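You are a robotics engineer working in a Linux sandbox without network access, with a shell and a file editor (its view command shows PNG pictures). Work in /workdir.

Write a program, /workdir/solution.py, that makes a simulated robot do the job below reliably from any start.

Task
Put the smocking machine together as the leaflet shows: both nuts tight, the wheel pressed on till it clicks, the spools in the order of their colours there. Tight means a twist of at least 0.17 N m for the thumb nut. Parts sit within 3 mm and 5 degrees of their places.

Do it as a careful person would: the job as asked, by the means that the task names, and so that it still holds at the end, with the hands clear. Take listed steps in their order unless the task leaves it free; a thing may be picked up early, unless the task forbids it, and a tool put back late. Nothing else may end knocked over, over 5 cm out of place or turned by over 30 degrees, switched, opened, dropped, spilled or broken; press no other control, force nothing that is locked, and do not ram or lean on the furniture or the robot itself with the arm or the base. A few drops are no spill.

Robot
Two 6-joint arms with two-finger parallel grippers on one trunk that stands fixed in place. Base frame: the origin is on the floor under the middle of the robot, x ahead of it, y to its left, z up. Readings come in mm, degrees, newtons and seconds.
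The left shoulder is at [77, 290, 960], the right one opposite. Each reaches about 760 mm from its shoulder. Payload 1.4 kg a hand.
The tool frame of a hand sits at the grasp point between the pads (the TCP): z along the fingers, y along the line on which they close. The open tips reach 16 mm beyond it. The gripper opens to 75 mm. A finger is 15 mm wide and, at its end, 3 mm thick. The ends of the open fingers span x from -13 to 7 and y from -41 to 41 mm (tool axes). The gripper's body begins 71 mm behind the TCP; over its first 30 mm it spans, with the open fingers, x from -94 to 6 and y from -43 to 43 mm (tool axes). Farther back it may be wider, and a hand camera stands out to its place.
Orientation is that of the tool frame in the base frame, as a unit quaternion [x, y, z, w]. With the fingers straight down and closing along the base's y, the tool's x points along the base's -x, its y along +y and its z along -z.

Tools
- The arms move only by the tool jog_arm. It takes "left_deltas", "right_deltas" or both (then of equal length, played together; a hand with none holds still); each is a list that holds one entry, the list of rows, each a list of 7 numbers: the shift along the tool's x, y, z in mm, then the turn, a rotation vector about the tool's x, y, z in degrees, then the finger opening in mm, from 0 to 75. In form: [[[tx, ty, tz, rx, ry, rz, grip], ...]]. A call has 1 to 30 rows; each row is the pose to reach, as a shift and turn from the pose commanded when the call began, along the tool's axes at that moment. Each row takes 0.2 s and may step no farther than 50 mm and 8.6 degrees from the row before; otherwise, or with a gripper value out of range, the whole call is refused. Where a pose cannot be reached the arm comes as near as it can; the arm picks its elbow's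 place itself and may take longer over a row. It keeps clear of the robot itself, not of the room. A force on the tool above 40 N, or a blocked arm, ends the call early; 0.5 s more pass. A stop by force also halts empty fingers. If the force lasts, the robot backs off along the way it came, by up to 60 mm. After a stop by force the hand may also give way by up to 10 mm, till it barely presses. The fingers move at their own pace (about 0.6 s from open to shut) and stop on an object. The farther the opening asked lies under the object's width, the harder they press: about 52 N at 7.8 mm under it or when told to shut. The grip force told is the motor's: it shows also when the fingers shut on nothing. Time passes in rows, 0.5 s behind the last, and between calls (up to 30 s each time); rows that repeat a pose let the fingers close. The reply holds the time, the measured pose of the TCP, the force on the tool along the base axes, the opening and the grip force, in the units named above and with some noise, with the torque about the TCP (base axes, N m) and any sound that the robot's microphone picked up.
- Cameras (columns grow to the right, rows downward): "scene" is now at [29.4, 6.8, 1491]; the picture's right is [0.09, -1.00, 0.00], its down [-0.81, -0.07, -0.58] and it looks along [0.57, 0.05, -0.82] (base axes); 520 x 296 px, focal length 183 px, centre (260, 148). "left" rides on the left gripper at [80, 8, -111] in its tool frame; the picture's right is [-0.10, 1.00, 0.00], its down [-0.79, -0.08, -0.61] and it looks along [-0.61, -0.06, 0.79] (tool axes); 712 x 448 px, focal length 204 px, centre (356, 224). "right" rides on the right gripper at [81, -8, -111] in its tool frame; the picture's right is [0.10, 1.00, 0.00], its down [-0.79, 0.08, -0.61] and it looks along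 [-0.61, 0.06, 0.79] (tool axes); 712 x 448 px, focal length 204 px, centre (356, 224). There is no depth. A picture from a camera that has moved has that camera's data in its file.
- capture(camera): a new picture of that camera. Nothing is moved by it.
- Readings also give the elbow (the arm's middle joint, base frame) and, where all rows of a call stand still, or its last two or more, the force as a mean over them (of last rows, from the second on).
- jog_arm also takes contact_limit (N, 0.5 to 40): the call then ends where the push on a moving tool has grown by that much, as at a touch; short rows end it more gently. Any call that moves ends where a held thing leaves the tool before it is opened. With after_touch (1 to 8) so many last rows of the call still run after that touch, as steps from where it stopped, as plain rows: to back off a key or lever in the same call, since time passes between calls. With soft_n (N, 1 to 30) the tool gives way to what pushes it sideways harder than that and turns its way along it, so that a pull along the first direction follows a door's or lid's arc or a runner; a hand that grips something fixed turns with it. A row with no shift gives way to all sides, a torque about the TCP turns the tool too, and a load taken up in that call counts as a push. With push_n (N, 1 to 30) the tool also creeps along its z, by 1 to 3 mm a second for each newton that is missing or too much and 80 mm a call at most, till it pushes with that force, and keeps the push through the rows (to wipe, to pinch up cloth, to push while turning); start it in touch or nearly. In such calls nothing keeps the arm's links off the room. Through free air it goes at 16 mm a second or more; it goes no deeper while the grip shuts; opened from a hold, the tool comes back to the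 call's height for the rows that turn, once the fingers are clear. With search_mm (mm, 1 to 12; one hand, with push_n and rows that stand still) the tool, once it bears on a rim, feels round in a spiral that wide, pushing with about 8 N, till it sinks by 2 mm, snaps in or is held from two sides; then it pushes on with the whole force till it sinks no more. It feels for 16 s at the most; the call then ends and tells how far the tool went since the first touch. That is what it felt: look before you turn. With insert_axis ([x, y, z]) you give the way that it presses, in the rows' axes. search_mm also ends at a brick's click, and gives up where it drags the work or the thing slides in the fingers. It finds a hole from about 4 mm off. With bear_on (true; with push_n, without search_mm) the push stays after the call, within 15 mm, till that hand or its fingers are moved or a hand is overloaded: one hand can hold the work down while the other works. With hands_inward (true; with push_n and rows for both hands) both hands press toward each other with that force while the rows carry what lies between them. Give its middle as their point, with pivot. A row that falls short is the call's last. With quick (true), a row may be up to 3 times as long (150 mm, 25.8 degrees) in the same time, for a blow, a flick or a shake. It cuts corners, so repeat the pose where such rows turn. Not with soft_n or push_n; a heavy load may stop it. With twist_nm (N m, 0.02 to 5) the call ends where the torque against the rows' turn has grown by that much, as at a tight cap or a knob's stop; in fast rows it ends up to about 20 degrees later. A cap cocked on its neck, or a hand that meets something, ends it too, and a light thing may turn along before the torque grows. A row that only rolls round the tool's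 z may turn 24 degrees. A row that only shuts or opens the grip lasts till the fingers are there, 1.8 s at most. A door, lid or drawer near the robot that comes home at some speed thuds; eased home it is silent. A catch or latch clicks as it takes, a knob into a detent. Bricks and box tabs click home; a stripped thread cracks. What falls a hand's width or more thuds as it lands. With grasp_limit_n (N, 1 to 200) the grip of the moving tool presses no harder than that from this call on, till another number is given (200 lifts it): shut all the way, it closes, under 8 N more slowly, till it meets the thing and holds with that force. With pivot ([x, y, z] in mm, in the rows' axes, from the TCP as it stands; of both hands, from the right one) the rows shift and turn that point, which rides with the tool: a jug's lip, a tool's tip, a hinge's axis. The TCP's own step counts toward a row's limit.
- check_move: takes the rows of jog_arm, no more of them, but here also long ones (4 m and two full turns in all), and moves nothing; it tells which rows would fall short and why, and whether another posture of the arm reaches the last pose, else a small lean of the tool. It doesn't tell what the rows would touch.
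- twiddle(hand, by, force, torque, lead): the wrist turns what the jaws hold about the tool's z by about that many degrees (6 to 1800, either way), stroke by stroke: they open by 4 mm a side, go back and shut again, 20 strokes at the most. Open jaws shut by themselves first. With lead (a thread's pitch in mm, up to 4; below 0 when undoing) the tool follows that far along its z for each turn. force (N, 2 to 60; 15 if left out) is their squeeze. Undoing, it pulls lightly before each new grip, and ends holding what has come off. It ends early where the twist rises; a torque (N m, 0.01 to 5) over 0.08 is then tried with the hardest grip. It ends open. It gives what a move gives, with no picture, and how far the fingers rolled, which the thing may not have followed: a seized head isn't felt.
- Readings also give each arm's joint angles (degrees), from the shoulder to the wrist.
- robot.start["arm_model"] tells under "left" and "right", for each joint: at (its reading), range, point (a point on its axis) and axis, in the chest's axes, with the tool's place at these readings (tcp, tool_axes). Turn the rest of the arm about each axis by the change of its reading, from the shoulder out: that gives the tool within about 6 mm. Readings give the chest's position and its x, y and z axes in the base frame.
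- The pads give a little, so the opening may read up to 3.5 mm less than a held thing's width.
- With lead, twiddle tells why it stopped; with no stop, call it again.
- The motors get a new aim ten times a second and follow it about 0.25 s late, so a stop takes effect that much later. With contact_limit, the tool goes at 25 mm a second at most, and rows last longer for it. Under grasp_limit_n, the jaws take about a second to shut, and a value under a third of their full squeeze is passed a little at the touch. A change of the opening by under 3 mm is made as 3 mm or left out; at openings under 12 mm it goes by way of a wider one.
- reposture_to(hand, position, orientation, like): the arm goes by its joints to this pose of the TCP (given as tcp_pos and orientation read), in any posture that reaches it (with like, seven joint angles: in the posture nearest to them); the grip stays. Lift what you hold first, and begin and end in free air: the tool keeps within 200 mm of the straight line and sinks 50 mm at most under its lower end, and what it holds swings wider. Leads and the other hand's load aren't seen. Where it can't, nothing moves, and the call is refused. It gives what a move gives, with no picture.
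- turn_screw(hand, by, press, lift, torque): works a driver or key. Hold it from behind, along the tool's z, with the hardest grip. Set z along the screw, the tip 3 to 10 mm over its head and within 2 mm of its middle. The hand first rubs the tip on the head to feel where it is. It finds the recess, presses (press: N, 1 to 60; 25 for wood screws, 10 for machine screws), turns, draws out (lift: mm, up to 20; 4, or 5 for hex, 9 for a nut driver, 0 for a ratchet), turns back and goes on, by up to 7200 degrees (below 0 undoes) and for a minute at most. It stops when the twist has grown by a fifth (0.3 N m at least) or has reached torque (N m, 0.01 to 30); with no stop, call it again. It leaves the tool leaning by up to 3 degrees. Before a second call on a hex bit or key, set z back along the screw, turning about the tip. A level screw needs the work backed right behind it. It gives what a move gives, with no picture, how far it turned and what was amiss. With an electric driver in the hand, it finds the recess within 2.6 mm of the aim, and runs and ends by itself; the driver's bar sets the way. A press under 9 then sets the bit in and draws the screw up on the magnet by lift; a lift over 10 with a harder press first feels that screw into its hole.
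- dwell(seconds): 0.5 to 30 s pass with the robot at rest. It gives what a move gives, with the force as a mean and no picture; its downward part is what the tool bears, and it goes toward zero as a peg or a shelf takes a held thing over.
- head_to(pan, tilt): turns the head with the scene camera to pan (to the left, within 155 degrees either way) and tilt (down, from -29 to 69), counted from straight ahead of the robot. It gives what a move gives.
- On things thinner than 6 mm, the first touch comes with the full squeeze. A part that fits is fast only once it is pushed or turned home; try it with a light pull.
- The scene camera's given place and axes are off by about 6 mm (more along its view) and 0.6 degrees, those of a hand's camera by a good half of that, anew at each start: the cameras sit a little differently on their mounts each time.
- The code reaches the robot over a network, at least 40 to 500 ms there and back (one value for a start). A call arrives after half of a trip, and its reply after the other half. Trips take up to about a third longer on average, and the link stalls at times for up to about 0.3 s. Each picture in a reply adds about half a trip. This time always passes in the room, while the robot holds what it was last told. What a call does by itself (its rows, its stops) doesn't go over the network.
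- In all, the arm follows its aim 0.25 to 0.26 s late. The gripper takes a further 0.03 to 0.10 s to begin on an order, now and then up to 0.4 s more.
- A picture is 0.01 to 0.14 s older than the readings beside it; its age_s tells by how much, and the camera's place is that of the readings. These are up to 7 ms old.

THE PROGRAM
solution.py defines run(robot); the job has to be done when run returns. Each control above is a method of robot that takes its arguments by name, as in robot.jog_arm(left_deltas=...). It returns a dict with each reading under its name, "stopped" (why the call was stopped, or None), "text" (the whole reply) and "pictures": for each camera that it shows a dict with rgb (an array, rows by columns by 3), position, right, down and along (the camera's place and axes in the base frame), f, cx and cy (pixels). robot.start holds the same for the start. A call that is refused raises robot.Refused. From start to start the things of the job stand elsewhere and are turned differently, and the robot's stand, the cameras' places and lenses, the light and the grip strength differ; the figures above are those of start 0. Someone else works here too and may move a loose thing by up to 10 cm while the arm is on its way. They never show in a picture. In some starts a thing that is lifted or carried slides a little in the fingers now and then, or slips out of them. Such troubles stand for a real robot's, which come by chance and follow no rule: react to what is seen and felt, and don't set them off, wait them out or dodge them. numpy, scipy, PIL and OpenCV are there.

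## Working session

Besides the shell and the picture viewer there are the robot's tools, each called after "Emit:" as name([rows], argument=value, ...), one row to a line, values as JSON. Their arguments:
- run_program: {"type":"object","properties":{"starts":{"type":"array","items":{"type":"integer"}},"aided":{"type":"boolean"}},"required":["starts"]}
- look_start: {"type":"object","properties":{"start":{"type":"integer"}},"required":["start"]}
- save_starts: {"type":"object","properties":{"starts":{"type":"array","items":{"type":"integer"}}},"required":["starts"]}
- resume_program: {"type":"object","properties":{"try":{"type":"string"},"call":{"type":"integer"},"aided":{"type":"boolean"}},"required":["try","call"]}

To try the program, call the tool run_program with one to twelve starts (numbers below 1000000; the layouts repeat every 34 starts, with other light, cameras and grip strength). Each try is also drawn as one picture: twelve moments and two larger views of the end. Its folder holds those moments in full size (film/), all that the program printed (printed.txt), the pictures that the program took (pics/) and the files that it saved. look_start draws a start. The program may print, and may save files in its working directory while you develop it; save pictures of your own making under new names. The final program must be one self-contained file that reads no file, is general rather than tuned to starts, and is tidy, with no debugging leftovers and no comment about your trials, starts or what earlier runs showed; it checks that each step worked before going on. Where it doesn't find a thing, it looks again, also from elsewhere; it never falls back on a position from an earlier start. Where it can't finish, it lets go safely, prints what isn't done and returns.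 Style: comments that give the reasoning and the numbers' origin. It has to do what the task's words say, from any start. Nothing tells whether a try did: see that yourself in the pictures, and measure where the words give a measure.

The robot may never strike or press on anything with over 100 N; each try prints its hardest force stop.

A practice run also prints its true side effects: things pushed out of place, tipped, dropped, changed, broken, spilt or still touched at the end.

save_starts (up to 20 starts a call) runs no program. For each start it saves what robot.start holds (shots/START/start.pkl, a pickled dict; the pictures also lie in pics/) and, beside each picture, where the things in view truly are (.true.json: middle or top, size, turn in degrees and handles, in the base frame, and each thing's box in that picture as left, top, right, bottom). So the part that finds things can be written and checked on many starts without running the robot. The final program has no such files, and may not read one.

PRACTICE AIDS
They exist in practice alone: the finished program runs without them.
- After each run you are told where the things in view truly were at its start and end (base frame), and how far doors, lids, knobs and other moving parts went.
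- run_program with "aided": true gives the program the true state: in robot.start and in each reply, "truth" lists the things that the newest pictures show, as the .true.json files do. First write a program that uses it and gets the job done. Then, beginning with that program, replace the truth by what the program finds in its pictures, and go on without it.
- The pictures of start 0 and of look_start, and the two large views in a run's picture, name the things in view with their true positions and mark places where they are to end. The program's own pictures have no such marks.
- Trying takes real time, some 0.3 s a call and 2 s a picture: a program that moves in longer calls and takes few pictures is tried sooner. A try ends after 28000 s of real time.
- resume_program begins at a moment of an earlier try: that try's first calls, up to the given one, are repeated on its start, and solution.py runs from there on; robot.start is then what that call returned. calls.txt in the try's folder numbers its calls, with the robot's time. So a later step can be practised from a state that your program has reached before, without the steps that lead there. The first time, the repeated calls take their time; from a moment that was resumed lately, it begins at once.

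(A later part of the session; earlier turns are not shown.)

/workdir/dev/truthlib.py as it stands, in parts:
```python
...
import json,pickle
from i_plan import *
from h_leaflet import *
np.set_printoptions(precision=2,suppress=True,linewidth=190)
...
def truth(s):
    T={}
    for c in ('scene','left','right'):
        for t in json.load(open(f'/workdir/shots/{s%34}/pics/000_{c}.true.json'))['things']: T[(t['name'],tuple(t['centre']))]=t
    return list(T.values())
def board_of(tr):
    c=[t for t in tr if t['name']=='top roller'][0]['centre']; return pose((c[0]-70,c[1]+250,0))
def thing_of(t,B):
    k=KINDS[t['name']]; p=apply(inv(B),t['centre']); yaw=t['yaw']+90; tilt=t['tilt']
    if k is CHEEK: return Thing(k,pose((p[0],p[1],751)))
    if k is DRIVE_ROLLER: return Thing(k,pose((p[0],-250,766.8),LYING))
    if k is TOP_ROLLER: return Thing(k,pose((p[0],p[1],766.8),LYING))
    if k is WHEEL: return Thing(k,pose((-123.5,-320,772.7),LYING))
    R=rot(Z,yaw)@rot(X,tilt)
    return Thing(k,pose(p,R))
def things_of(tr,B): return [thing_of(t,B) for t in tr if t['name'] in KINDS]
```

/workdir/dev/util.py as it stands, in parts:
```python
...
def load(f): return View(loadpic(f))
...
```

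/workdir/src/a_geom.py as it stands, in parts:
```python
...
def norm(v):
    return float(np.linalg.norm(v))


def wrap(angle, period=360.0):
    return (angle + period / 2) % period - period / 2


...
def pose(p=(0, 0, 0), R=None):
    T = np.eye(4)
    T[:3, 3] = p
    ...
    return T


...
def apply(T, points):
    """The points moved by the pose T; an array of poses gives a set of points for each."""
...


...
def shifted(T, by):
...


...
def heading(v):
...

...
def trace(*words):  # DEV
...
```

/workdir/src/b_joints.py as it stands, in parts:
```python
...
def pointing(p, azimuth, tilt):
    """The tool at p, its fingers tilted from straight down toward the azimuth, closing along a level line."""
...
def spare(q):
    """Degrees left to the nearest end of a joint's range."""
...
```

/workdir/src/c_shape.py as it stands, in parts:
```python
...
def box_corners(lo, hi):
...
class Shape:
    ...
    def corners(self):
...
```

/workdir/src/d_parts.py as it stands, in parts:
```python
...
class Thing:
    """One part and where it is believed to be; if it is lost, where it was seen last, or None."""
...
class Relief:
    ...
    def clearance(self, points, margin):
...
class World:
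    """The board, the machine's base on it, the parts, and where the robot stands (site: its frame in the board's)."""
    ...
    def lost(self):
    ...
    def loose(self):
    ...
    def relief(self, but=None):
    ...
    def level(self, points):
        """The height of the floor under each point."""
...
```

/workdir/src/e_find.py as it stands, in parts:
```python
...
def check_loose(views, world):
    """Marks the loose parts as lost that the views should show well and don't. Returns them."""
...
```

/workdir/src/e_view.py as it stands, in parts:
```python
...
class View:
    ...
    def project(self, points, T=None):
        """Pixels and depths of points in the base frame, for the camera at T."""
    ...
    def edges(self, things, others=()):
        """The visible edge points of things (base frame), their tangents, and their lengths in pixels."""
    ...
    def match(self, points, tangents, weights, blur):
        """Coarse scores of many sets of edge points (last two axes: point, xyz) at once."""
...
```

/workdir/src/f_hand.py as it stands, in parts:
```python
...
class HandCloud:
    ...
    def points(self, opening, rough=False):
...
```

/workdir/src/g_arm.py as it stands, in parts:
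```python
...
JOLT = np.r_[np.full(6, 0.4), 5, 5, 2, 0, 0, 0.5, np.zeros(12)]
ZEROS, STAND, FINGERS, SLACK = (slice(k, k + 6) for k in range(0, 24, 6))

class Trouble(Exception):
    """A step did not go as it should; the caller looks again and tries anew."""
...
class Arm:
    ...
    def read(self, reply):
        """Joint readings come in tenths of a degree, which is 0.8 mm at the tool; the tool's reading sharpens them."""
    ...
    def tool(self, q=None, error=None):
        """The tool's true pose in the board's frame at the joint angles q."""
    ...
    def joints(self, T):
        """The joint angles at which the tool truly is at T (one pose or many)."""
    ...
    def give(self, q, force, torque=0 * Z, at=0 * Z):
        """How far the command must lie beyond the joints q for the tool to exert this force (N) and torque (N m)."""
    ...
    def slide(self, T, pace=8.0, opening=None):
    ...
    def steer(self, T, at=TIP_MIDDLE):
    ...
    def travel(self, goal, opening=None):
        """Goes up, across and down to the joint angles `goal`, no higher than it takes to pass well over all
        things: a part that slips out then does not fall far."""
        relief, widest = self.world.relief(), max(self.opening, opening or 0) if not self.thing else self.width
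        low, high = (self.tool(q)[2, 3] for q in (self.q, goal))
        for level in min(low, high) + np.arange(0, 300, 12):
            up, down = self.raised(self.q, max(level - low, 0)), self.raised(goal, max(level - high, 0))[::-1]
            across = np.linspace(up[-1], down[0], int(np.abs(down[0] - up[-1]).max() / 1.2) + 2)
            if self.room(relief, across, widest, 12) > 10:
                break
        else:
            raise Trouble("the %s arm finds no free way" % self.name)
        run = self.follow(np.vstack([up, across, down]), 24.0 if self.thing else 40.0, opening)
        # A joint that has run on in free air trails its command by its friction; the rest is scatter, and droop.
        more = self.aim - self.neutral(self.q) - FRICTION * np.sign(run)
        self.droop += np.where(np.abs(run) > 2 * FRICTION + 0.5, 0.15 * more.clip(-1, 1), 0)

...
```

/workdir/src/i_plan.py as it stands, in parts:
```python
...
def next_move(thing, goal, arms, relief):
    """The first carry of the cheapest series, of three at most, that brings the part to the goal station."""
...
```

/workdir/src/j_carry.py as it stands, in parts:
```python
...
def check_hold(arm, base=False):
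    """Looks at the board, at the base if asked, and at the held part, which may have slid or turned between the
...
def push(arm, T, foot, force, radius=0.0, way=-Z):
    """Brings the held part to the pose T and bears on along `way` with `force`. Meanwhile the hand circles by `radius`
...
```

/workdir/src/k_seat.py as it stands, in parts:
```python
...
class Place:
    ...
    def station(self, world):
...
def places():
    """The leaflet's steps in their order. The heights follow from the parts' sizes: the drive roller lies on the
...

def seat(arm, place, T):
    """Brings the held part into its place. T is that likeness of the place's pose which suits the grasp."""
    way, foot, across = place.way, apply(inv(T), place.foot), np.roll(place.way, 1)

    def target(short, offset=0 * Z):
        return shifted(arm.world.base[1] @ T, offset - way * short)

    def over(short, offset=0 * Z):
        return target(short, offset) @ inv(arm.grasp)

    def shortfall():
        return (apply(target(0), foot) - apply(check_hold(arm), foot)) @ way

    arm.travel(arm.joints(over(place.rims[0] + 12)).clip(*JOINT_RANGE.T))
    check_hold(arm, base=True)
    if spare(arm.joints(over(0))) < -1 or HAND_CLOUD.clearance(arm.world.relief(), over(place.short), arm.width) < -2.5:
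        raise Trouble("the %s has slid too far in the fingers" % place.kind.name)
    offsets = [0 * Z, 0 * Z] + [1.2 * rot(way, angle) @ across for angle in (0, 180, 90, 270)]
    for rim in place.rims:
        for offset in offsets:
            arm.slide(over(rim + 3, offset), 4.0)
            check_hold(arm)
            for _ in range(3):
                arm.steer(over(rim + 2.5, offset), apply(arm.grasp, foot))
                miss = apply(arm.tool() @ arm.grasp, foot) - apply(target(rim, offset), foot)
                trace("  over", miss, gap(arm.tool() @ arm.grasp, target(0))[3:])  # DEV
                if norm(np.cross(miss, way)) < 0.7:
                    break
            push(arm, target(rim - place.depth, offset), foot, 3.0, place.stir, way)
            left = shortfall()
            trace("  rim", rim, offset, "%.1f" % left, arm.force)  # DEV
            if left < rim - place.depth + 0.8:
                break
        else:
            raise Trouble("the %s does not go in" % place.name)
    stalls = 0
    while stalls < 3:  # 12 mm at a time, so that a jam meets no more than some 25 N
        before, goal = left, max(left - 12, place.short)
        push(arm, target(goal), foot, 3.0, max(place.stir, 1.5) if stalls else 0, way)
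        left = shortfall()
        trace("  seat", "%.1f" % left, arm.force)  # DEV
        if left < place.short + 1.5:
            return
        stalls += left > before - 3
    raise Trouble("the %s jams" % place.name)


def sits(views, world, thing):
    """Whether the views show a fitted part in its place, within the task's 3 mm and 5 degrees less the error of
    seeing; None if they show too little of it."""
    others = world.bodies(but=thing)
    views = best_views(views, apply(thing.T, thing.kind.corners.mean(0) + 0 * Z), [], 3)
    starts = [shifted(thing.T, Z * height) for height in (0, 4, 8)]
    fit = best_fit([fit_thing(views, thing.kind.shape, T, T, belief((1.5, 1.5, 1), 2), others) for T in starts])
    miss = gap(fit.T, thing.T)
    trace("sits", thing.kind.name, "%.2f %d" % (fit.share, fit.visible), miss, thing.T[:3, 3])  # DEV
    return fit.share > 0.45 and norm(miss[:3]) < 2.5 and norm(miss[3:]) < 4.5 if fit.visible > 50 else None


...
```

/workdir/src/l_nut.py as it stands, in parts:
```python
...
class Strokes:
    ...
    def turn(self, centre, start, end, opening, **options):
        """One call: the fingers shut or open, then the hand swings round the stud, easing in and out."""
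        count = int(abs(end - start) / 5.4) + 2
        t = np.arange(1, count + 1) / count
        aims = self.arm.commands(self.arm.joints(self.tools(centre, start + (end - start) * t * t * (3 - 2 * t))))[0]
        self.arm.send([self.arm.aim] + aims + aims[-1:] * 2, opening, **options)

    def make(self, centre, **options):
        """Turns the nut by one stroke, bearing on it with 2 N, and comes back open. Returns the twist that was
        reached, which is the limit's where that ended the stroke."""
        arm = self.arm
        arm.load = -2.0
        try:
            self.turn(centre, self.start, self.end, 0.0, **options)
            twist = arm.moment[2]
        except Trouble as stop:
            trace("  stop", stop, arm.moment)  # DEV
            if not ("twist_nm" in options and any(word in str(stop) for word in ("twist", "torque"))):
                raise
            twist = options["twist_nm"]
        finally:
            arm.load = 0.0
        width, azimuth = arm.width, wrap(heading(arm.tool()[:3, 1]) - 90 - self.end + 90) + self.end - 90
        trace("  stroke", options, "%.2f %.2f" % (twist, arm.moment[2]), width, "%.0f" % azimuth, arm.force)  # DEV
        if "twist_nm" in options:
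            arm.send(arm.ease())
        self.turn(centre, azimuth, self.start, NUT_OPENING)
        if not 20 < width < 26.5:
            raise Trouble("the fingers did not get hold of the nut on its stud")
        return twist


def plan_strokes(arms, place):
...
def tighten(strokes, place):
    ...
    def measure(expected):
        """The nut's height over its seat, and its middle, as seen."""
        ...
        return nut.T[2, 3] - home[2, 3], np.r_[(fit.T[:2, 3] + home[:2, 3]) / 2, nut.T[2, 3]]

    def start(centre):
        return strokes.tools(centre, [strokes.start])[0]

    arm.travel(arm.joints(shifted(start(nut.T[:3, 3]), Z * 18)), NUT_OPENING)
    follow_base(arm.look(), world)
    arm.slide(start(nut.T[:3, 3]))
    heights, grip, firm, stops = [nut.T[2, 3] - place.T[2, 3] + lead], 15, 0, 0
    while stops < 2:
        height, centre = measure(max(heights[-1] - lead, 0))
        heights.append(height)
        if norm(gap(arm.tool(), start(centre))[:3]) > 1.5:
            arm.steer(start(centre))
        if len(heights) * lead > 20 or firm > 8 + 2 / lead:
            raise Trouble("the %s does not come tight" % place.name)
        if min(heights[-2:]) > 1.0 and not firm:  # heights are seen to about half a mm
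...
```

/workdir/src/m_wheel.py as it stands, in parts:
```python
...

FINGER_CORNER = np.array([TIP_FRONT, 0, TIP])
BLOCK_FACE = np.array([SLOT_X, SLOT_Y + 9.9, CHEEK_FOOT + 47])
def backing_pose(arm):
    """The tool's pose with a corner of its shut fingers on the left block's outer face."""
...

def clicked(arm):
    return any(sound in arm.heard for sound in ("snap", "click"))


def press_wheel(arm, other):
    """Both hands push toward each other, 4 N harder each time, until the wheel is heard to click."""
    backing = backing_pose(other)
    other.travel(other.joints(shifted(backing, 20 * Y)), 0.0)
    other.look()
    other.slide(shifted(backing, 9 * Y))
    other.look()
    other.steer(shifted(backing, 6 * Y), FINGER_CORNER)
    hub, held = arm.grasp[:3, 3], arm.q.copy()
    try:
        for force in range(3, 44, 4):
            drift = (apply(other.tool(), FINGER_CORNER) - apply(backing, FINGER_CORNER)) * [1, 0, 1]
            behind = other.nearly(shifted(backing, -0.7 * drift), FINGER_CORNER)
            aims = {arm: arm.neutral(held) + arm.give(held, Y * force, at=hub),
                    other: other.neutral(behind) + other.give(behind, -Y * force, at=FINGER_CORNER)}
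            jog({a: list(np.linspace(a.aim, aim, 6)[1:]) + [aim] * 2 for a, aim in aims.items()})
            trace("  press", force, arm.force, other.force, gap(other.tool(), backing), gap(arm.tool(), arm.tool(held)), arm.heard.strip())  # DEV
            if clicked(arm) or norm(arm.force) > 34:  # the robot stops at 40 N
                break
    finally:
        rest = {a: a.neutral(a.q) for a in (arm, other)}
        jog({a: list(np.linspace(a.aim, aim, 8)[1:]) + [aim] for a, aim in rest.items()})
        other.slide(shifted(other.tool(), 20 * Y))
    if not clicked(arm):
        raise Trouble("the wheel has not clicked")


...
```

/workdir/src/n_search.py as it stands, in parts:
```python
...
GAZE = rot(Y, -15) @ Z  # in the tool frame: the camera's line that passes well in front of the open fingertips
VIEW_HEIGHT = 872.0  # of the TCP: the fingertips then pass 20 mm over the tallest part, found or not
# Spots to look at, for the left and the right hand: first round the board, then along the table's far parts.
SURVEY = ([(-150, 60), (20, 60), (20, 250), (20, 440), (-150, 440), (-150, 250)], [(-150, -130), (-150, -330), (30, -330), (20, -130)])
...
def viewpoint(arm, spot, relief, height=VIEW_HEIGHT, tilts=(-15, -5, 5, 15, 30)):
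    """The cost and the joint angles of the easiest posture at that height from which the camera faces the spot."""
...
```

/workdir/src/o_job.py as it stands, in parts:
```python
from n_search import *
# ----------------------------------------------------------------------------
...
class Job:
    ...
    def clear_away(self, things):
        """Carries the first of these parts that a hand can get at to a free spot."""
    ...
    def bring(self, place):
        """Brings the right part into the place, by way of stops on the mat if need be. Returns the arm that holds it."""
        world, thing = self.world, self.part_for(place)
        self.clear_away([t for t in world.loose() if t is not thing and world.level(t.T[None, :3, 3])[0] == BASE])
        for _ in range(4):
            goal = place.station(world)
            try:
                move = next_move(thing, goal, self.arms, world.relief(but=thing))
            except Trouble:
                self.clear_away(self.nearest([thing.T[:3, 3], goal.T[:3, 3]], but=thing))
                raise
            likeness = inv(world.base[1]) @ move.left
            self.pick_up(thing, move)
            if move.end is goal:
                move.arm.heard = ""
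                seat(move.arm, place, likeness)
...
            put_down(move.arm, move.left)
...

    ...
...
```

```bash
                thing.T, thing.fitted, place.thing = shifted(world.base[1] @ likeness, -place.way * place.short), True, thing
                return move.arm
            put_down(move.arm, move.left)
        raise Trouble("the %s gets no nearer to its place" % thing.kind.name)

    def fit_wheel(self, place):
        left, right = self.arms
        if place.thing is None:
            self.bring(place)
        if right.thing is not place.thing:  # it sits on its spigot, but only the right hand can press it from there
            if left.thing:
                release(left)
            relief = self.world.relief(but=place.thing)
            station = Station(WHEEL, place.thing.T, -Y * 10).rate([right], relief).check(relief)
            move = Move([right], station, station)
            if not np.isfinite(move.cost):
                raise Trouble("the right hand can't get at the wheel")
            take(use(right, self.arms), place.thing, move)
        if not clicked(right):
            press_wheel(right, left)
        place.thing.T = shifted(place.thing.T, Y * (self.world.base[1] @ place.T - place.thing.T)[1, 3])
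        centre_roller(right, place)
        release(right)
        if sits([right.look()], self.world, place.thing) is False:
            raise Trouble("the wheel does not sit right")

    def fill(self, place):
        if place.kind is WHEEL:
            self.fit_wheel(place)
        elif place.thing is None:
            arm = self.bring(place)
            release(arm)
            views = [arm.look()]
            if sits(views, self.world, place.thing) is False:
                views += look_round(self.arms, place.T[:3, 3])
                if sits(views, self.world, place.thing) is False:
                    unfit(views, self.world, place)
                    raise Trouble("the %s does not sit right" % place.name)
        if place.kind is NUT:
            strokes = plan_strokes(self.arms, place)
            use(strokes.arm, self.arms)
            tighten(strokes, place)
        place.done = True

    def free_hands(self):
        """Each hand lets go where that is safe: a part in its place stays there, any other goes onto the mat."""
        for arm in self.arms:
            thing = arm.thing
            if thing:
                arm.send(arm.ease())
            if thing and arm.width < 3:
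                thing.held, thing.lost, arm.thing, arm.load = False, not thing.fitted, None, 0.0
                if thing.lost:
                    thing.T = arm.tool() @ arm.grasp
            elif thing and thing.fitted:
                release(arm)
            elif thing:
                if thing.kind is WHEEL and norm(gap(arm.tool() @ arm.grasp, self.places[-6].T)[:3]) < 15:
                    arm.slide(shifted(arm.tool(), -15 * Y), 4.0)
                lift(arm)
                start = Station(thing.kind, arm.tool() @ arm.grasp)
                start.costs = np.full((1, *start.tools.shape[:2]), np.inf)
                start.costs[0, 0, arm.hold] = 0
                put_down(arm, move_aside(thing, start, [arm], self.world.relief()).left)
            elif arm.opening == 0 and arm.width > 3:
                arm.send(arm.ease())
                arm.set_fingers(min(arm.width + 11, FULL_OPENING))

    def inspect(self, spots):
        """Looks at the machine, and opens those places anew whose parts can be put right without undoing others.
        Returns the places whose parts are seen amiss."""
        views = survey(self.arms, spots)
        for view in views[:1]:
            follow_base(view, self.world)
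        amiss = [place for place in self.places if place.thing and sits(views, self.world, place.thing) is False]
        for place in amiss:
            later = self.places[self.places.index(place):]
            on_top = place.kind is SPOOL or all(p.thing is None or p.kind is place.kind for p in later)
            if on_top and place.kind is not WHEEL and not (place.kind is NUT and place.thing.T[2, 3] < place.T[2, 3] + 5.5):
                unfit(views, self.world, place)
        return views, amiss

    def recover(self, place):
        """Takes stock after something went wrong. If it keeps going wrong, no loose part's place is trusted."""
        self.free_hands()
        for thing in self.world.loose() if place.failures % 4 == 0 else []:
            thing.lost = True
            thing.T = None
        views = []
        for thing in self.world.lost():
            views += [] if thing.T is None else look_round(self.arms, thing.T[:3, 3])
        check_loose(views, self.world)
        place_lost(views, self.world)
        views += self.inspect(([(-10, 70)], [(-10, -70)]))[0]
        check_loose(views, self.world)
        if self.world.lost():
            search(self.arms, views)

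    def assemble(self):
        troubled = None
        while not all(place.done for place in self.places):
            try:
                if troubled:
                    self.recover(troubled)
                troubled = next(place for place in self.places if not place.done)
                self.fill(troubled)
                print("fitted:", troubled.name)
                trace("DONE", troubled.name, self.robot.n, self.robot.last["clock"])  # DEV
                troubled = None
            except Trouble as trouble:
                print("%s: %s" % (troubled.name, trouble))
                trace("TROUBLE", troubled.name, trouble, self.robot.n, self.robot.last["clock"])  # DEV
                troubled.failures += 1
                if troubled.failures >= ATTEMPTS:
                    raise

    def check(self):
        """The last look at the whole machine. Returns what is amiss; places that can be put right are open again."""
        views, amiss = self.inspect(([(-10, 70), (-60, 30)], [(-60, -30), (-10, -90)]))
        pins = [place for place in self.places if place.kind is SPOOL]
        colours = [place.thing and thread_colour(views, self.world, place.thing) for place in pins]
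        if all(colour is not None for colour in colours):
            for place, colour in zip(pins, colours):
                place.thing.colour = colour
            for place, spool in zip(pins, self.spool_order()):
                if place.thing is not spool:
                    amiss.append(place)
                    unfit(views, self.world, place)
        return amiss

    def leave(self):
        """Lets go of whatever is held and takes both hands clear."""
        for step in [self.free_hands] * 2 + [arm.park for arm in self.arms] * 2:
            try:
                step()
            except Trouble as trouble:
                print("while leaving:", trouble)


def run(robot):
    robot = Rec(robot)  # DEV
    job, amiss = Job(robot), []
    robot.job = job  # DEV
    try:
        job.prepare()
        for _ in range(3):
            job.assemble()
            amiss = job.check()
            if all(place.done for place in job.places):
                break
    except (Trouble, robot.Refused) as trouble:
        print("giving up:", trouble)
    job.leave()
    undone = [place.name for place in job.places if place in amiss or not place.done]
    print("not done: " + ", ".join(undone) if undone else "the machine is put together")
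    robot.judge(job)  # DEV
EOF
```

```text
(no output)
```

```bash
cd /workdir && cat > dev/ed.py <<'EOF'
def sub(f,a,b,n=1):
    f='/workdir/src/'+f+'.py' if '/' not in f else f
    s=open(f).read(); assert s.count(a)>=1,(f,a); assert n!=1 or s.count(a)==1,(f,a,s.count(a)); open(f,'w').write(s.replace(a,b))
def cut(f,a,b,new):
    """replace from marker a up to (not incl.) marker b (None: end)"""
    f='/workdir/src/'+f+'.py'
    s=open(f).read(); assert s.count(a)==1,(f,a,s.count(a)); i=s.index(a); j=len(s) if b is None else s.index(b,i+1)
    open(f,'w').write(s[:i]+new+s[j:])
EOF
cd dev && python - <<'EOF'
from ed import *
sub('g_arm','''        for level in min(low, high) + np.arange(0, 300, 12):''','''        for level in max(min(low, high), VIEW_HEIGHT if self.world.lost() else 0) + np.arange(0, 300, 12):''')
sub('g_arm','''ZEROS, STAND,''','''VIEW_HEIGHT = 872.0  # with the TCP at this height the fingertips pass 20 mm over the tallest part, found or not
ZEROS, STAND,''')
sub('n_search','''VIEW_HEIGHT = 872.0  # of the TCP: the fingertips then pass 20 mm over the tallest part, found or not
''','')
sub('k_seat','apply(thing.T, thing.kind.corners.mean(0) + 0 * Z)','apply(thing.T, thing.kind.corners.mean(0))')
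cut('k_seat','def seat(arm','def sits(','''def seat(arm, place, T):
    """Brings the held part into its place. T is that likeness of the place's pose which suits the grasp."""
    way, foot = place.way, apply(inv(T), place.foot)

    def target(short, offset=0 * Z):
        return shifted(arm.world.base[1] @ T, offset - way * short)

    def over(short, offset=0 * Z):
        return target(short, offset) @ inv(arm.grasp)

    def shortfall():
        return (apply(target(0), foot) - apply(check_hold(arm), foot)) @ way

    def pass_rim(rim):
        for offset in [0 * Z, 0 * Z] + [1.2 * rot(way, angle) @ np.roll(way, 1) for angle in (0, 180, 90, 270)]:
            arm.slide(over(rim + 3, offset), 4.0)
            check_hold(arm)
            for _ in range(3):
                arm.steer(over(rim + 2.5, offset), apply(arm.grasp, foot))
                miss = apply(arm.tool() @ arm.grasp, foot) - apply(target(rim, offset), foot)
                trace("  over", miss, gap(arm.tool() @ arm.grasp, target(0))[3:])  # DEV
                if norm(np.cross(miss, way)) < 0.7:
                    break
            push(arm, target(rim - place.depth, offset), foot, 3.0, place.stir, way)
            left = shortfall()
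            trace("  rim", rim, offset, "%.1f" % left, arm.force)  # DEV
            if left < rim - place.depth + 0.8:
                return left
        raise Trouble("the %s does not go in" % place.kind.name)

    def go_home(left):
        stalls = 0
        while stalls < 3:  # 12 mm at a time, so that a jam meets no more than some 25 N
            push(arm, target(max(left - 12, place.short)), foot, 3.0, max(place.stir, 1.5) if stalls else 0, way)
            before, left = left, shortfall()
            trace("  seat", "%.1f" % left, arm.force)  # DEV
            if left < place.short + 1.5:
                return
            stalls += left > before - 3
        raise Trouble("the %s jams" % place.kind.name)

    arm.travel(arm.joints(over(place.rims[0] + 12)).clip(*JOINT_RANGE.T))
    check_hold(arm, base=True)
    if spare(arm.joints(over(0))) < -1 or HAND_CLOUD.clearance(arm.world.relief(), over(place.short), arm.width) < -2.5:
        raise Trouble("the %s has slid too far in the fingers" % place.kind.name)
    try:
        go_home([pass_rim(rim) for rim in place.rims][-1])
    except Trouble:
        arm.slide(over(place.rims[0] + 8), 4.0)
        raise


''')
sub('l_nut','count = int(abs(end - start) / 5.4) + 2','count = min(int(abs(end - start) / 5.4) + 2, 27)')
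sub('l_nut','''        width, azimuth = arm.width, wrap(heading(arm.tool()[:3, 1]) - 90 - self.end + 90) + self.end - 90
''','''        middle = (self.start + self.end) / 2
        width, azimuth = arm.width, middle + wrap(heading(arm.tool()[:3, 1]) - 90 - middle)
''')
cut('l_nut','    heights, grip, firm, stops =',None,'''    first = height = nut.T[2, 3] - place.T[2, 3]
    seated = stops = 0
    for count in range(int(16 / lead)):
        height, centre = measure(max(height - lead * (count > 0), 0))
        if norm(gap(arm.tool(), start(centre))[:3]) > 1.5:
            arm.steer(start(centre))
        if height > 1.0 and count * lead < first + 1:  # heights are seen to about half a mm
            strokes.make(centre, grasp_limit_n=15)
            continue
        seated += lead * (height < 1.5)
        tight = strokes.make(centre, grasp_limit_n=40 if seated < 1.5 + 2 * lead else 60, twist_nm=TIGHT) >= TIGHT
        stops = stops + 1 if tight else 0
        if stops == 2 or seated > 1.5 + 6 * lead:
            break
    height = measure(0)[0]
    arm.slide(shifted(arm.tool(), Z * 20))
    if height > 1.5 or stops < 2:
        raise Trouble("the %s does not come tight on its seat" % place.name)
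    nut.T = world.base[1] @ place.T
''')
sub('m_wheel','''def clicked(arm):
    return any(sound in arm.heard for sound in ("snap", "click"))''','''def clicked(*arms):
    return any(sound in arm.heard for arm in arms for sound in ("snap", "click"))''')
sub('m_wheel','''            if clicked(arm) or''','''            if clicked(arm, other) or''')
sub('m_wheel','''    if not clicked(arm):''','''    if not clicked(arm, other):''')
sub('o_job','''                move.arm.heard = ""
''','')
sub('o_job','''        if place.thing is None:
            self.bring(place)
        if right.thing''','''        if place.thing is None:
            left.heard = right.heard = ""
            self.bring(place)
        if right.thing''')
sub('o_job','if not clicked(right):','if not clicked(left, right):')
sub('o_job','''shifted(place.thing.T, Y * (self.world.base[1] @ place.T - place.thing.T)[1, 3])''','self.world.base[1] @ place.T')
sub('o_job','''                if thing.kind is WHEEL and norm(gap(arm.tool() @ arm.grasp, self.places[-6].T)[:3]) < 15:
                    arm.slide(shifted(arm.tool(), -15 * Y), 4.0)
''','')
sub('o_job','''        self.clear_away([t for t in world.loose() if t is not thing and world.level(t.T[None, :3, 3])[0] == BASE])
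''','''        for other in world.loose():
            if other is not thing and world.level(other.T[None, :3, 3])[0] == BASE:
                self.clear_away([other])
''')
cut('o_job','''        views = []
        for thing in self.world.lost():
            views += [] if''','''        check_loose(views, self.world)
        if self.world.lost():''','''        views = self.inspect(([(-10, 70)], [(-10, -70)]))[0]
''')
EOF
cat > harness.py <<'EOF'
import sys,pickle,time,traceback,os
import numpy as np, cv2
NAMES={'cheek':'slotted cheek','spool':'gathering spool'}
class Rec:
    """wraps robot: counts calls, records them; truth (aided runs) is used for logging only"""
    def __init__(s,robot,n0=0):
        s._r=robot; s.start=robot.start; s.Refused=robot.Refused; s.n=n0; s.log=[]; s.truth=None; s.notes=[]; s.last=dict(robot.start); s.B=None; s.t0=time.time(); s.job=None; s.recent=[]
        s.note(robot.start)
    def note(s,r):
        if r.get('truth'):
            s.truth=r['truth']; s.recent=(s.recent+[r['truth']])[-12:]
            for t in s.truth:
                if s.B is None and t['name']=='top roller': s.B=np.array([t['centre'][0]-70,t['centre'][1]+250,0])
    def __getattr__(s,name):
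        if name.startswith('_'): raise AttributeError(name)
        f=getattr(s._r,name)
        def call(**k):
            s.n+=1
            try: r=f(**k)
            except s.Refused as e:
                s.log.append((s.n,name,k,{'refused':str(e)})); raise
            q=dict(r); q.pop('text',None)
            if q.get('pictures'): q['pictures']={c:{a:b for a,b in p.items() if a!='rgb'} for c,p in q['pictures'].items()}
            s.log.append((s.n,name,k,q)); s.last.update(r); s.note(r)
            if r.get('heard') or r.get('stopped'): open('trace.txt','a').write('!! call %d %s %s\n'%(s.n,r.get('heard'),r.get('stopped')))
            if s.n%100==0: s.save()
            return r
        return call
    def save(s):
        pickle.dump((s.log,s.notes),open('log.pkl','wb'))
    def true(s,kind,T,yaw=False):
        if not s.truth or s.B is None: return '#%d'%s.n
        c=kind.corners; p=T[:3,:3]@((c.min(0)+c.max(0))/2)+T[:3,3]
        m=[t for t in s.truth if t['name']==NAMES.get(kind.name,kind.name)]
        if not m: return '#%d T?'%s.n
        t=min(m,key=lambda t:np.linalg.norm(t['centre']-s.B-p)); d=t['centre']-s.B-p
        return '#%d T(%.1f %.1f %.1f)'%(s.n,*d)+(' yaw %d tilt %d'%(t['yaw'],t['tilt']) if yaw else '')
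    def judge(s,job):
        s.save()
        out='clock %.0f calls %d real %.0f cpu %.0f'%(s.last['clock'],s.n,time.time()-s.t0,time.process_time())
        if s.truth and s.B is not None:
            L=[t for tr in s.recent[-4:][::-1] for t in tr]
            b=[t for t in L if t['name'].endswith('base')]
            if b:
                b=b[0]; a=np.radians(b['yaw']+90); R=np.array([[np.cos(a),-np.sin(a),0],[np.sin(a),np.cos(a),0],[0,0,1]]); o=np.r_[b['centre'][:2],0]
                out+=' base %s yaw %s'%((o-s.B)[:2],b['yaw']); worst=[]
                for p in job.places:
                    c=p.kind.corners; q=R@(p.T[:3,:3]@((c.min(0)+c.max(0))/2)+p.T[:3,3])+o
                    m=[t for t in L if t['name']==NAMES.get(p.kind.name,p.kind.name)]
                    if not m: worst.append((99,p.name,None)); continue
                    t=min(m,key=lambda t:np.linalg.norm(t['centre']-q)); d=t['centre']-q
                    worst.append((np.linalg.norm(d),p.name,t['tilt'])); open('trace.txt','a').write('JUDGE %s %s yaw %s tilt %s\n'%(p.name,d.round(1),t['yaw'],t['tilt']))
                out+=' worst '+', '.join('%s %.1f'%(n,d) for d,n,_ in sorted(worst,key=lambda w:-w[0])[:3])
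        print(out); open('trace.txt','a').write('END '+out+'\n')
    def show(s,view,things,others=(),T=None,r=56):
        T=things[0][1] if T is None else T
        c=things[0][0].corners(); c=T[:3,:3]@((c.min(0)+c.max(0))/2)+T[:3,3]; sc=3
        c=view.project(c)[0]; x0=int(np.clip(c[0]-r,0,view.size[0]-2*r)); y0=int(np.clip(c[1]-r,0,view.size[1]-2*r))
        im=cv2.resize(view.rgb[y0:y0+2*r,x0:x0+2*r,::-1],None,fx=sc,fy=sc,interpolation=cv2.INTER_CUBIC)
        uv=np.round((view.project(view.edges(things,others)[0])[0]-[x0,y0]+.5)*sc-.5).astype(int); uv=uv[((uv>=0)&(uv<2*r*sc)).all(1)]
        im[uv[:,1],uv[:,0]]=(0,255,255); im=np.ascontiguousarray(im[::-1,::-1]); cv2.putText(im,str(s.n),(3,14),0,.5,(0,255,255),1)
        cv2.imwrite('dbg_%04d.jpg'%s.n,im,[cv2.IMWRITE_JPEG_QUALITY,92])
EOF
cat > ../build.py <<'EOF'
import sys,re,glob
dev='dev' in sys.argv[1:]
parts=[]
for f in sorted(glob.glob('/workdir/src/[a-z]_*.py'),key=lambda f:f.replace('e_view','e_a')):
    lines=[l for l in open(f).read().split('\n') if not re.match(r'from [a-z]_\w+ import \*',l) and (dev or not l.endswith('# DEV'))]
    parts.append('\n'.join(lines).strip('\n'))
s=re.sub(r'\n{4,}','\n\n\n','\n\n\n'.join(parts))+'\n'
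if dev: s+='\n\n'+open('/workdir/dev/harness.py').read()+''.join('\n'+open(a).read() for a in sys.argv[2:])
open('/workdir/solution.py','w').write(s); compile(s,'s','exec'); print(len(s.split('\n')),'lines')
EOF
cd .. && python build.py dev && python -m pyflakes solution.py 2>&1 | head; grep -m3 -h -o '"name": "smocking machine base"[^}]*' shots/*/pics/*.true.json | head -3
```

```text
2481 lines
python3.13: No module named pyflakes
```

```bash
cd /workdir/dev && export OMP_NUM_THREADS=1 && python - <<'EOF'
s=open('truthlib.py').read()
s=s.replace('from i_plan import *\nfrom h_leaflet import *','from o_job import *\ndef TH(k,T):\n    t=Thing(k); t.T=T; t.lost=False; return t').replace('return Thing(k,','return TH(k,')
open('truthlib.py','w').write(s)
EOF
cat > t40.py <<'EOF'
from truthlib import *
import time
from types import SimpleNamespace as NS
for s in map(int,sys.argv[1:]):
    tr=truth(s); B=board_of(tr); w=World(inv(B)); w.things=things_of(tr,B)
    rb=NS(start=pickle.load(open(f'/workdir/shots/{s}/start.pkl','rb')))
    arms=[Arm(rb,h) for h in ('left','right')]
    for a in arms: a.site,a.world=w.site,w
    out='%d %s'%(s,B[:2,3]); t0=time.time(); rel=w.relief()
    out+=' noview %s'%[sp for S in (SURVEY,OUTSKIRTS) for a,m in zip(arms,S) for sp in m if viewpoint(a,np.r_[sp,MAT],rel)[1] is None]
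    for p in places():
        c=[t for t in w.things if t.kind is p.kind and not t.fitted]
        if not c: continue
        th=min(c,key=lambda t:norm(t.T[:3,3]-p.T[:3,3]))
        if p.kind is WHEEL:
            try:
                m=next_move(th,p.station(w),arms,w.relief(th)); out+=' wheel %s %.1f'%(m.arm.name[0],m.cost)
                backing_pose(arms[0]); out+=' back %d %d %d'%backing_pose.note
            except Trouble as e: out+=str(e)
        th.T=shifted(p.T,Z*p.short*(p.kind is NUT)); th.fitted=True; p.thing=th
        if p.kind is NUT:
            try: k=plan_strokes(arms,p); out+=' nut %s t%d r%d %d..%d'%(k.arm.name[0],k.tilt,k.rise,k.start,k.end)
            except Trouble as e: out+=str(e)
            th.T=p.T
    out+=' insp %s'%[sp for a,m in zip(arms,([(-10, 70), (-60, 30)], [(-60, -30), (-10, -90)])) for sp in m if viewpoint(a,np.r_[sp,MAT],w.relief())[1] is None]
    print(out,'%.0fs'%(time.time()-t0),flush=True)
EOF
(python t40.py 0 1 2 3 4 5 6 7 8 9 10 11 12 13 14 15 16 > /tmp/o1 2>&1 &  python t40.py 17 18 19 20 21 22 23 24 25 26 27 28 29 30 31 32 33 > /tmp/o2 2>&1; wait); cat /tmp/o1 /tmp/o2
```

```text
0 [ 510. -100.] noview [(140, 110)] nut r t30 r-1 80..-55 nut r t45 r-1 80..-20 wheel r 2.6 back 85 40 12 insp [] 3s
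1 [460.   0.] noview [] nut r t25 r-1 95..-45 nut l t25 r-1 45..-95 wheel r 2.6 back 90 40 19 insp [] 3s
2 [560.   0.] noview [(90, 540), (150, 330), (140, 110), (150, -300), (140, -90)] nut r t45 r-1 70..-25 nut l t45 r-1 25..-70 wheel r 2.9 back 95 40 14 insp [] 2s
3 [510. -50.] noview [] nut r t35 r-1 80..-45 nut l t40 r-1 25..-80 wheel r 2.5 back 85 40 19 insp [] 3s
4 [ 510. -100.] noview [(140, 110)] nut r t30 r-1 80..-55 nut r t45 r-1 80..-20 wheel r 2.6 back 85 40 12 insp [] 2s
5 [410.   0.] noview [] nut r t15 r-1 110..-30 nut l t15 r-1 50..-90 wheel r 2.6 back 90 40 18 insp [] 3s
6 [460. -50.] noview [] nut r t15 r-1 90..-50 nut l t30 r-1 30..-90 wheel r 2.5 back 85 40 17 insp [] 3s
7 [ 460. -100.] noview [] nut r t15 r-1 90..-50 nut r t35 r-1 95..-30 wheel r 2.5 back 80 40 17 insp [] 3s
8 [460.  50.] noview [] nut r t30 r-1 90..-30 nut l t15 r-1 50..-90 wheel r 3.2 back 90 40 28 insp [] 3s
9 [460.   0.] noview [] nut r t25 r-1 95..-45 nut l t25 r-1 45..-95 wheel r 2.6 back 90 40 19 insp [] 3s
10 [410. -50.] noview [] nut r t15 r-1 115..-25 nut l t20 r-1 35..-105 wheel r 2.5 back 80 40 22 insp [] 3s
11 [460.   0.] noview [] nut r t25 r-1 95..-45 nut l t25 r-1 45..-95 wheel r 2.6 back 90 40 19 insp [] 3s
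12 [510. -50.] noview [(140, 110)] nut r t35 r-1 80..-45 nut l t40 r-1 25..-80 wheel r 2.5 back 85 40 19 insp [] 2s
13 [460. -50.] noview [] nut r t15 r-1 90..-50 nut l t30 r-1 30..-90 wheel r 2.5 back 85 40 17 insp [] 3s
14 [510. -50.] noview [] nut r t35 r-1 80..-45 nut l t40 r-1 25..-80 wheel r 2.5 back 85 40 19 insp [] 3s
15 [510. -50.] noview [(140, 110)] nut r t35 r-1 80..-45 nut l t40 r-1 25..-80 wheel r 2.5 back 85 40 19 insp [] 3s
16 [410.   0.] noview [] nut r t15 r-1 110..-30 nut l t15 r-1 50..-90 wheel r 2.6 back 90 40 18 insp [] 3s
17 [410.  50.] noview [] nut r t20 r-1 105..-35 nut l t15 r-1 65..-75 wheel r 3.5 back 90 40 28 insp [] 3s
18 [ 460. -100.] noview [] nut r t15 r-1 90..-50 nut r t35 r-1 95..-30 wheel r 2.5 back 80 40 17 insp [] 3s
19 [ 460. -150.] noview [(140, 110)] nut r t15 r-1 90..-50 nut r t30 r-1 95..-40 wheel r 2.6 back 75 40 16 insp [] 3s
20 [560.   0.] noview [(150, 330), (140, 110), (150, -300), (140, -90)] nut r t45 r-1 70..-25 nut l t45 r-1 25..-70 wheel r 2.9 back 95 40 14 insp [] 2s
21 [ 560. -150.] noview [(20, 60), (150, 330), (140, 110), (50, -490), (150, -300), (140, -90)] nut r t40 r-1 65..-50 nut r t45 r-1 65..-20 wheel r 3.5the left hand has no room behind the machine's left cheek insp [] 2s
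22 [460.   0.] noview [] nut r t25 r-1 95..-45 nut l t25 r-1 45..-95 wheel r 2.6 back 90 40 19 insp [] 3s
23 [560.   0.] noview [(90, 540), (150, 330), (140, 110), (150, -300), (140, -90)] nut r t45 r-1 70..-25 nut l t45 r-1 25..-70 wheel r 2.9 back 95 40 14 insp [] 2s
24 [510.  50.] noview [(140, -90)] nut r t40 r-1 80..-25 nut l t35 r-1 45..-80 wheel r 3.0 back 90 40 28 insp [] 2s
25 [560.   0.] noview [(90, 540), (150, 330), (140, 110), (150, -300), (140, -90)] nut r t45 r-1 70..-25 nut l t45 r-1 25..-70 wheel r 2.9 back 95 40 14 insp [] 2s
26 [410.   0.] noview [] nut r t15 r-1 110..-30 nut l t15 r-1 50..-90 wheel r 2.6 back 90 40 18 insp [] 3s
27 [510. -50.] noview [(140, 110)] nut r t35 r-1 80..-45 nut l t40 r-1 25..-80 wheel r 2.5 back 85 40 19 insp [] 3s
28 [ 510. -100.] noview [(140, 110)] nut r t30 r-1 80..-55 nut r t45 r-1 80..-20 wheel r 2.6 back 85 40 12 insp [] 2s
29 [410. -50.] noview [] nut r t15 r-1 115..-25 nut l t20 r-1 35..-105 wheel r 2.5 back 80 40 22 insp [] 3s
30 [460.   0.] noview [] nut r t25 r-1 95..-45 nut l t25 r-1 45..-95 wheel r 2.6 back 90 40 19 insp [] 3s
31 [410. -50.] noview [] nut r t15 r-1 115..-25 nut l t20 r-1 35..-105 wheel r 2.5 back 80 40 22 insp [] 3s
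32 [560.   0.] noview [(90, 540), (150, 330), (140, 110), (150, -300), (140, -90)] nut r t45 r-1 70..-25 nut l t45 r-1 25..-70 wheel r 2.9 back 95 40 14 insp [] 3s
33 [ 460. -150.] noview [(140, 110)] nut r t15 r-1 90..-50 nut r t30 r-1 95..-40 wheel r 2.6 back 75 40 16 insp [] 2s
```

```bash
cd /workdir/dev && export OMP_NUM_THREADS=1 && cat > t41.py <<'EOF'
from truthlib import *
from types import SimpleNamespace as NS
for s in (21,0):
    tr=truth(s); B=board_of(tr); w=World(inv(B)); w.things=things_of(tr,B)
    rb=NS(start=pickle.load(open(f'/workdir/shots/{s}/start.pkl','rb')))
    a=Arm(rb,'left'); a.site,a.world=w.site,w
    rows=[]
    for az,t in itertools.product(range(-90,121,10),range(-70,76,5)):
        R=pointing(0*Z,az,t); cs=np.array([[TIP_FRONT,0,TIP],[TIP_REAR,0,TIP]]); c=cs[apply(R,cs)[:,1].argmin()]
        T=pointing(BLOCK_FACE,az,t)@pose(-c); q=a.joints(np.array([T,shifted(T,20*Y),shifted(T,20*Y+30*Z)]))
        P=apply(T,np.vstack(HAND_CLOUD.points(0)))-BLOCK_FACE; P=P[(P[:,2]<48)&(P[:,2]>12)]
        lean=(P[:,1]/P[:,2]).min()
        if spare(q).min()>0 and lean>0.05: rows.append((az,t,spare(q).min(),lean,np.abs(a.give(q[0],-Y*20,at=c)).max(),q[0].round()))
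    print(s,len(rows))
    for r in sorted(rows,key=lambda r:-r[2])[:14]: print('%d %d spare %.0f lean %.2f give %.1f %s'%r)
EOF
python t41.py
```

```text
21 21
-50 65 spare 52 lean 0.09 give 14.4 [ 29.  55.  90. -28.  71.  -9.]
-60 70 spare 51 lean 0.24 give 12.0 [ 26.  58.  89. -33.  58. -13.]
-50 70 spare 48 lean 0.16 give 14.0 [ 29.  56.  93. -38.  70.  -7.]
-60 65 spare 47 lean 0.16 give 12.7 [ 27.  57.  85. -23.  60. -16.]
-40 70 spare 45 lean 0.06 give 15.8 [ 32.  55.  96. -41.  83.  -3.]
-60 75 spare 44 lean 0.33 give 11.4 [ 26.  60.  91. -43.  57. -10.]
-70 70 spare 43 lean 0.32 give 10.0 [ 24.  61.  81. -24.  47. -20.]
-60 60 spare 42 lean 0.08 give 13.3 [ 27.  57.  80. -12.  62. -18.]
-70 75 spare 41 lean 0.42 give 9.1 [ 23.  62.  84. -35.  45. -15.]
-70 65 spare 39 lean 0.23 give 11.0 [ 24.  60.  77. -13.  50. -23.]
-50 75 spare 39 lean 0.23 give 13.7 [ 29.  58.  96. -48.  69.  -6.]
-40 75 spare 36 lean 0.13 give 15.7 [ 32.  57.  98. -50.  82.  -2.]
-70 60 spare 34 lean 0.14 give 12.0 [ 25.  60.  72.  -3.  52. -26.]
-80 70 spare 32 lean 0.39 give 8.4 [ 22.  65.  70. -10.  37. -29.]
0 43
-60 60 spare 56 lean 0.08 give 13.6 [ 25.  45. 103. -23.  60. -20.]
-60 65 spare 54 lean 0.16 give 12.9 [ 24.  46. 107. -33.  58. -17.]
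-50 65 spare 48 lean 0.09 give 14.5 [ 27.  45. 112. -39.  69. -10.]
-70 60 spare 46 lean 0.14 give 12.4 [ 22.  48.  97. -14.  50. -29.]
-60 70 spare 44 lean 0.24 give 12.2 [ 23.  48. 110. -44.  56. -14.]
-70 65 spare 43 lean 0.23 give 11.4 [ 21.  48. 101. -24.  47. -26.]
-80 55 spare 43 lean 0.10 give 12.8 [ 22.  51.  83.   9.  46. -43.]
-70 70 spare 40 lean 0.32 give 10.3 [ 20.  50. 104. -34.  44. -22.]
-80 60 spare 38 lean 0.20 give 11.6 [ 21.  51.  87.   0.  42. -40.]
-70 75 spare 38 lean 0.42 give 9.3 [ 20.  53. 106. -46.  42. -17.]
-50 70 spare 37 lean 0.16 give 14.1 [ 26.  47. 114. -50.  68.  -9.]
-80 65 spare 34 lean 0.29 give 10.2 [ 19.  52.  91.  -9.  38. -37.]
-40 70 spare 34 lean 0.06 give 15.9 [ 30.  46. 117. -53.  81.  -3.]
-60 75 spare 33 lean 0.33 give 11.5 [ 22.  51. 112. -54.  54. -11.]
```

```bash
cd /workdir/dev && export OMP_NUM_THREADS=1 && python - <<'EOF'
from ed import *
cut('m_wheel','FINGER_CORNER =','def clicked','''TIP_CORNERS = box_corners((TIP_REAR, -2.5, TIP), (TIP_FRONT, 2.5, TIP))  # of the shut fingers
BLOCK_FACE = np.array([SLOT_X, SLOT_Y + 9.9, CHEEK_FOOT + 47])


def backing_pose(arm):
    """The tool's pose with a corner of its shut fingers on the left block's outer face, and that corner. The rest of
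    the hand leans well away from the cheek, the wrist gives little, and the camera is high enough to see the board."""
    face, relief, options = apply(arm.world.base[1], BLOCK_FACE), arm.world.relief(), []
    for azimuth, tilt, roll in itertools.product(range(-110, -39, 10), range(35, 71, 5), range(0, 360, 20)):
        R = pointing(0 * Z, azimuth, tilt)[:3, :3] @ rot(Z, roll)
        corner = TIP_CORNERS[(TIP_CORNERS @ R[1]).argmin()]
        tool = pose(face - R @ corner, R)
        q = arm.joints(np.array([tool, shifted(tool, 20 * Y), shifted(tool, 20 * Y + 30 * Z)]))
        hand = apply(tool, np.vstack(HAND_CLOUD.points(0, rough=True))) - face
        left, low = spare(q).min(), max(900 - (tool @ arm.mount)[2, 3], 0)
        if left > 8 and (hand[:, 1] > 0.3 * np.minimum(hand[:, 2], 50) - 4)[hand[:, 2] < 70].all():
            cost = (norm(arm.give(q[0], -20 * Y, at=corner)) / 10) ** 2 + (max(25 - left, 0) / 12) ** 2 + (low / 60) ** 2
            options.append((cost, tool, corner))
            options[-1] += ((azimuth, tilt, roll, left, low, cost),)  # DEV
    for _, tool, corner, *note in sorted(options, key=lambda option: option[0]):
        if HAND_CLOUD.clearance(relief, shifted(tool, 7 * Y), 0) >= 0:
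            trace("backing", note); backing_pose.note = note[0]  # DEV
            return tool, corner
    raise Trouble("the %s hand has no room behind the machine's left cheek" % arm.name)


''')
sub('m_wheel','    backing = backing_pose(other)','    backing, corner = backing_pose(other)')
sub('m_wheel','FINGER_CORNER','corner',0)
s=open('t40.py').read().replace("' back %d %d %d'","' back %d %d %d sp%d low%d c%.1f'").replace("if p.kind is NUT:\n","if 0:\n")
s='\n'.join(l for l in s.split('\n') if 'noview' not in l and 'insp' not in l)
open('t42.py','w').write(s)
EOF
python t42.py 0 1 2 5 7 8 17 19 21 24 33
```

```text
0 [ 510. -100.] wheel r 2.6 back -80 60 260 sp34 low34 c0.8 1s
1 [460.   0.] wheel r 2.6 back -100 50 180 sp30 low0 c0.8 1s
2 [560.   0.] wheel r 2.9 back -70 65 260 sp30 low44 c1.0 0s
5 [410.   0.] wheel r 2.6 back -100 50 180 sp35 low0 c0.8 1s
7 [ 460. -100.] wheel r 2.5 back -80 50 240 sp44 low0 c0.8 1s
8 [460.  50.] wheel r 3.2 back -90 50 180 sp31 low0 c0.8 1s
17 [410.  50.] wheel r 3.5 back -100 50 180 sp31 low0 c0.9 1s
19 [ 460. -150.] wheel r 2.6 back -90 50 240 sp31 low0 c0.6 1s
21 [ 560. -150.] wheel r 3.5 back -70 65 260 sp26 low45 c0.9 0s
24 [510.  50.] wheel r 3.0 back -90 50 180 sp26 low0 c0.8 1s
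33 [ 460. -150.] wheel r 2.6 back -90 50 240 sp31 low0 c0.6 1s
```

```bash
cd /workdir && python build.py dev
```

```text
2487 lines
```

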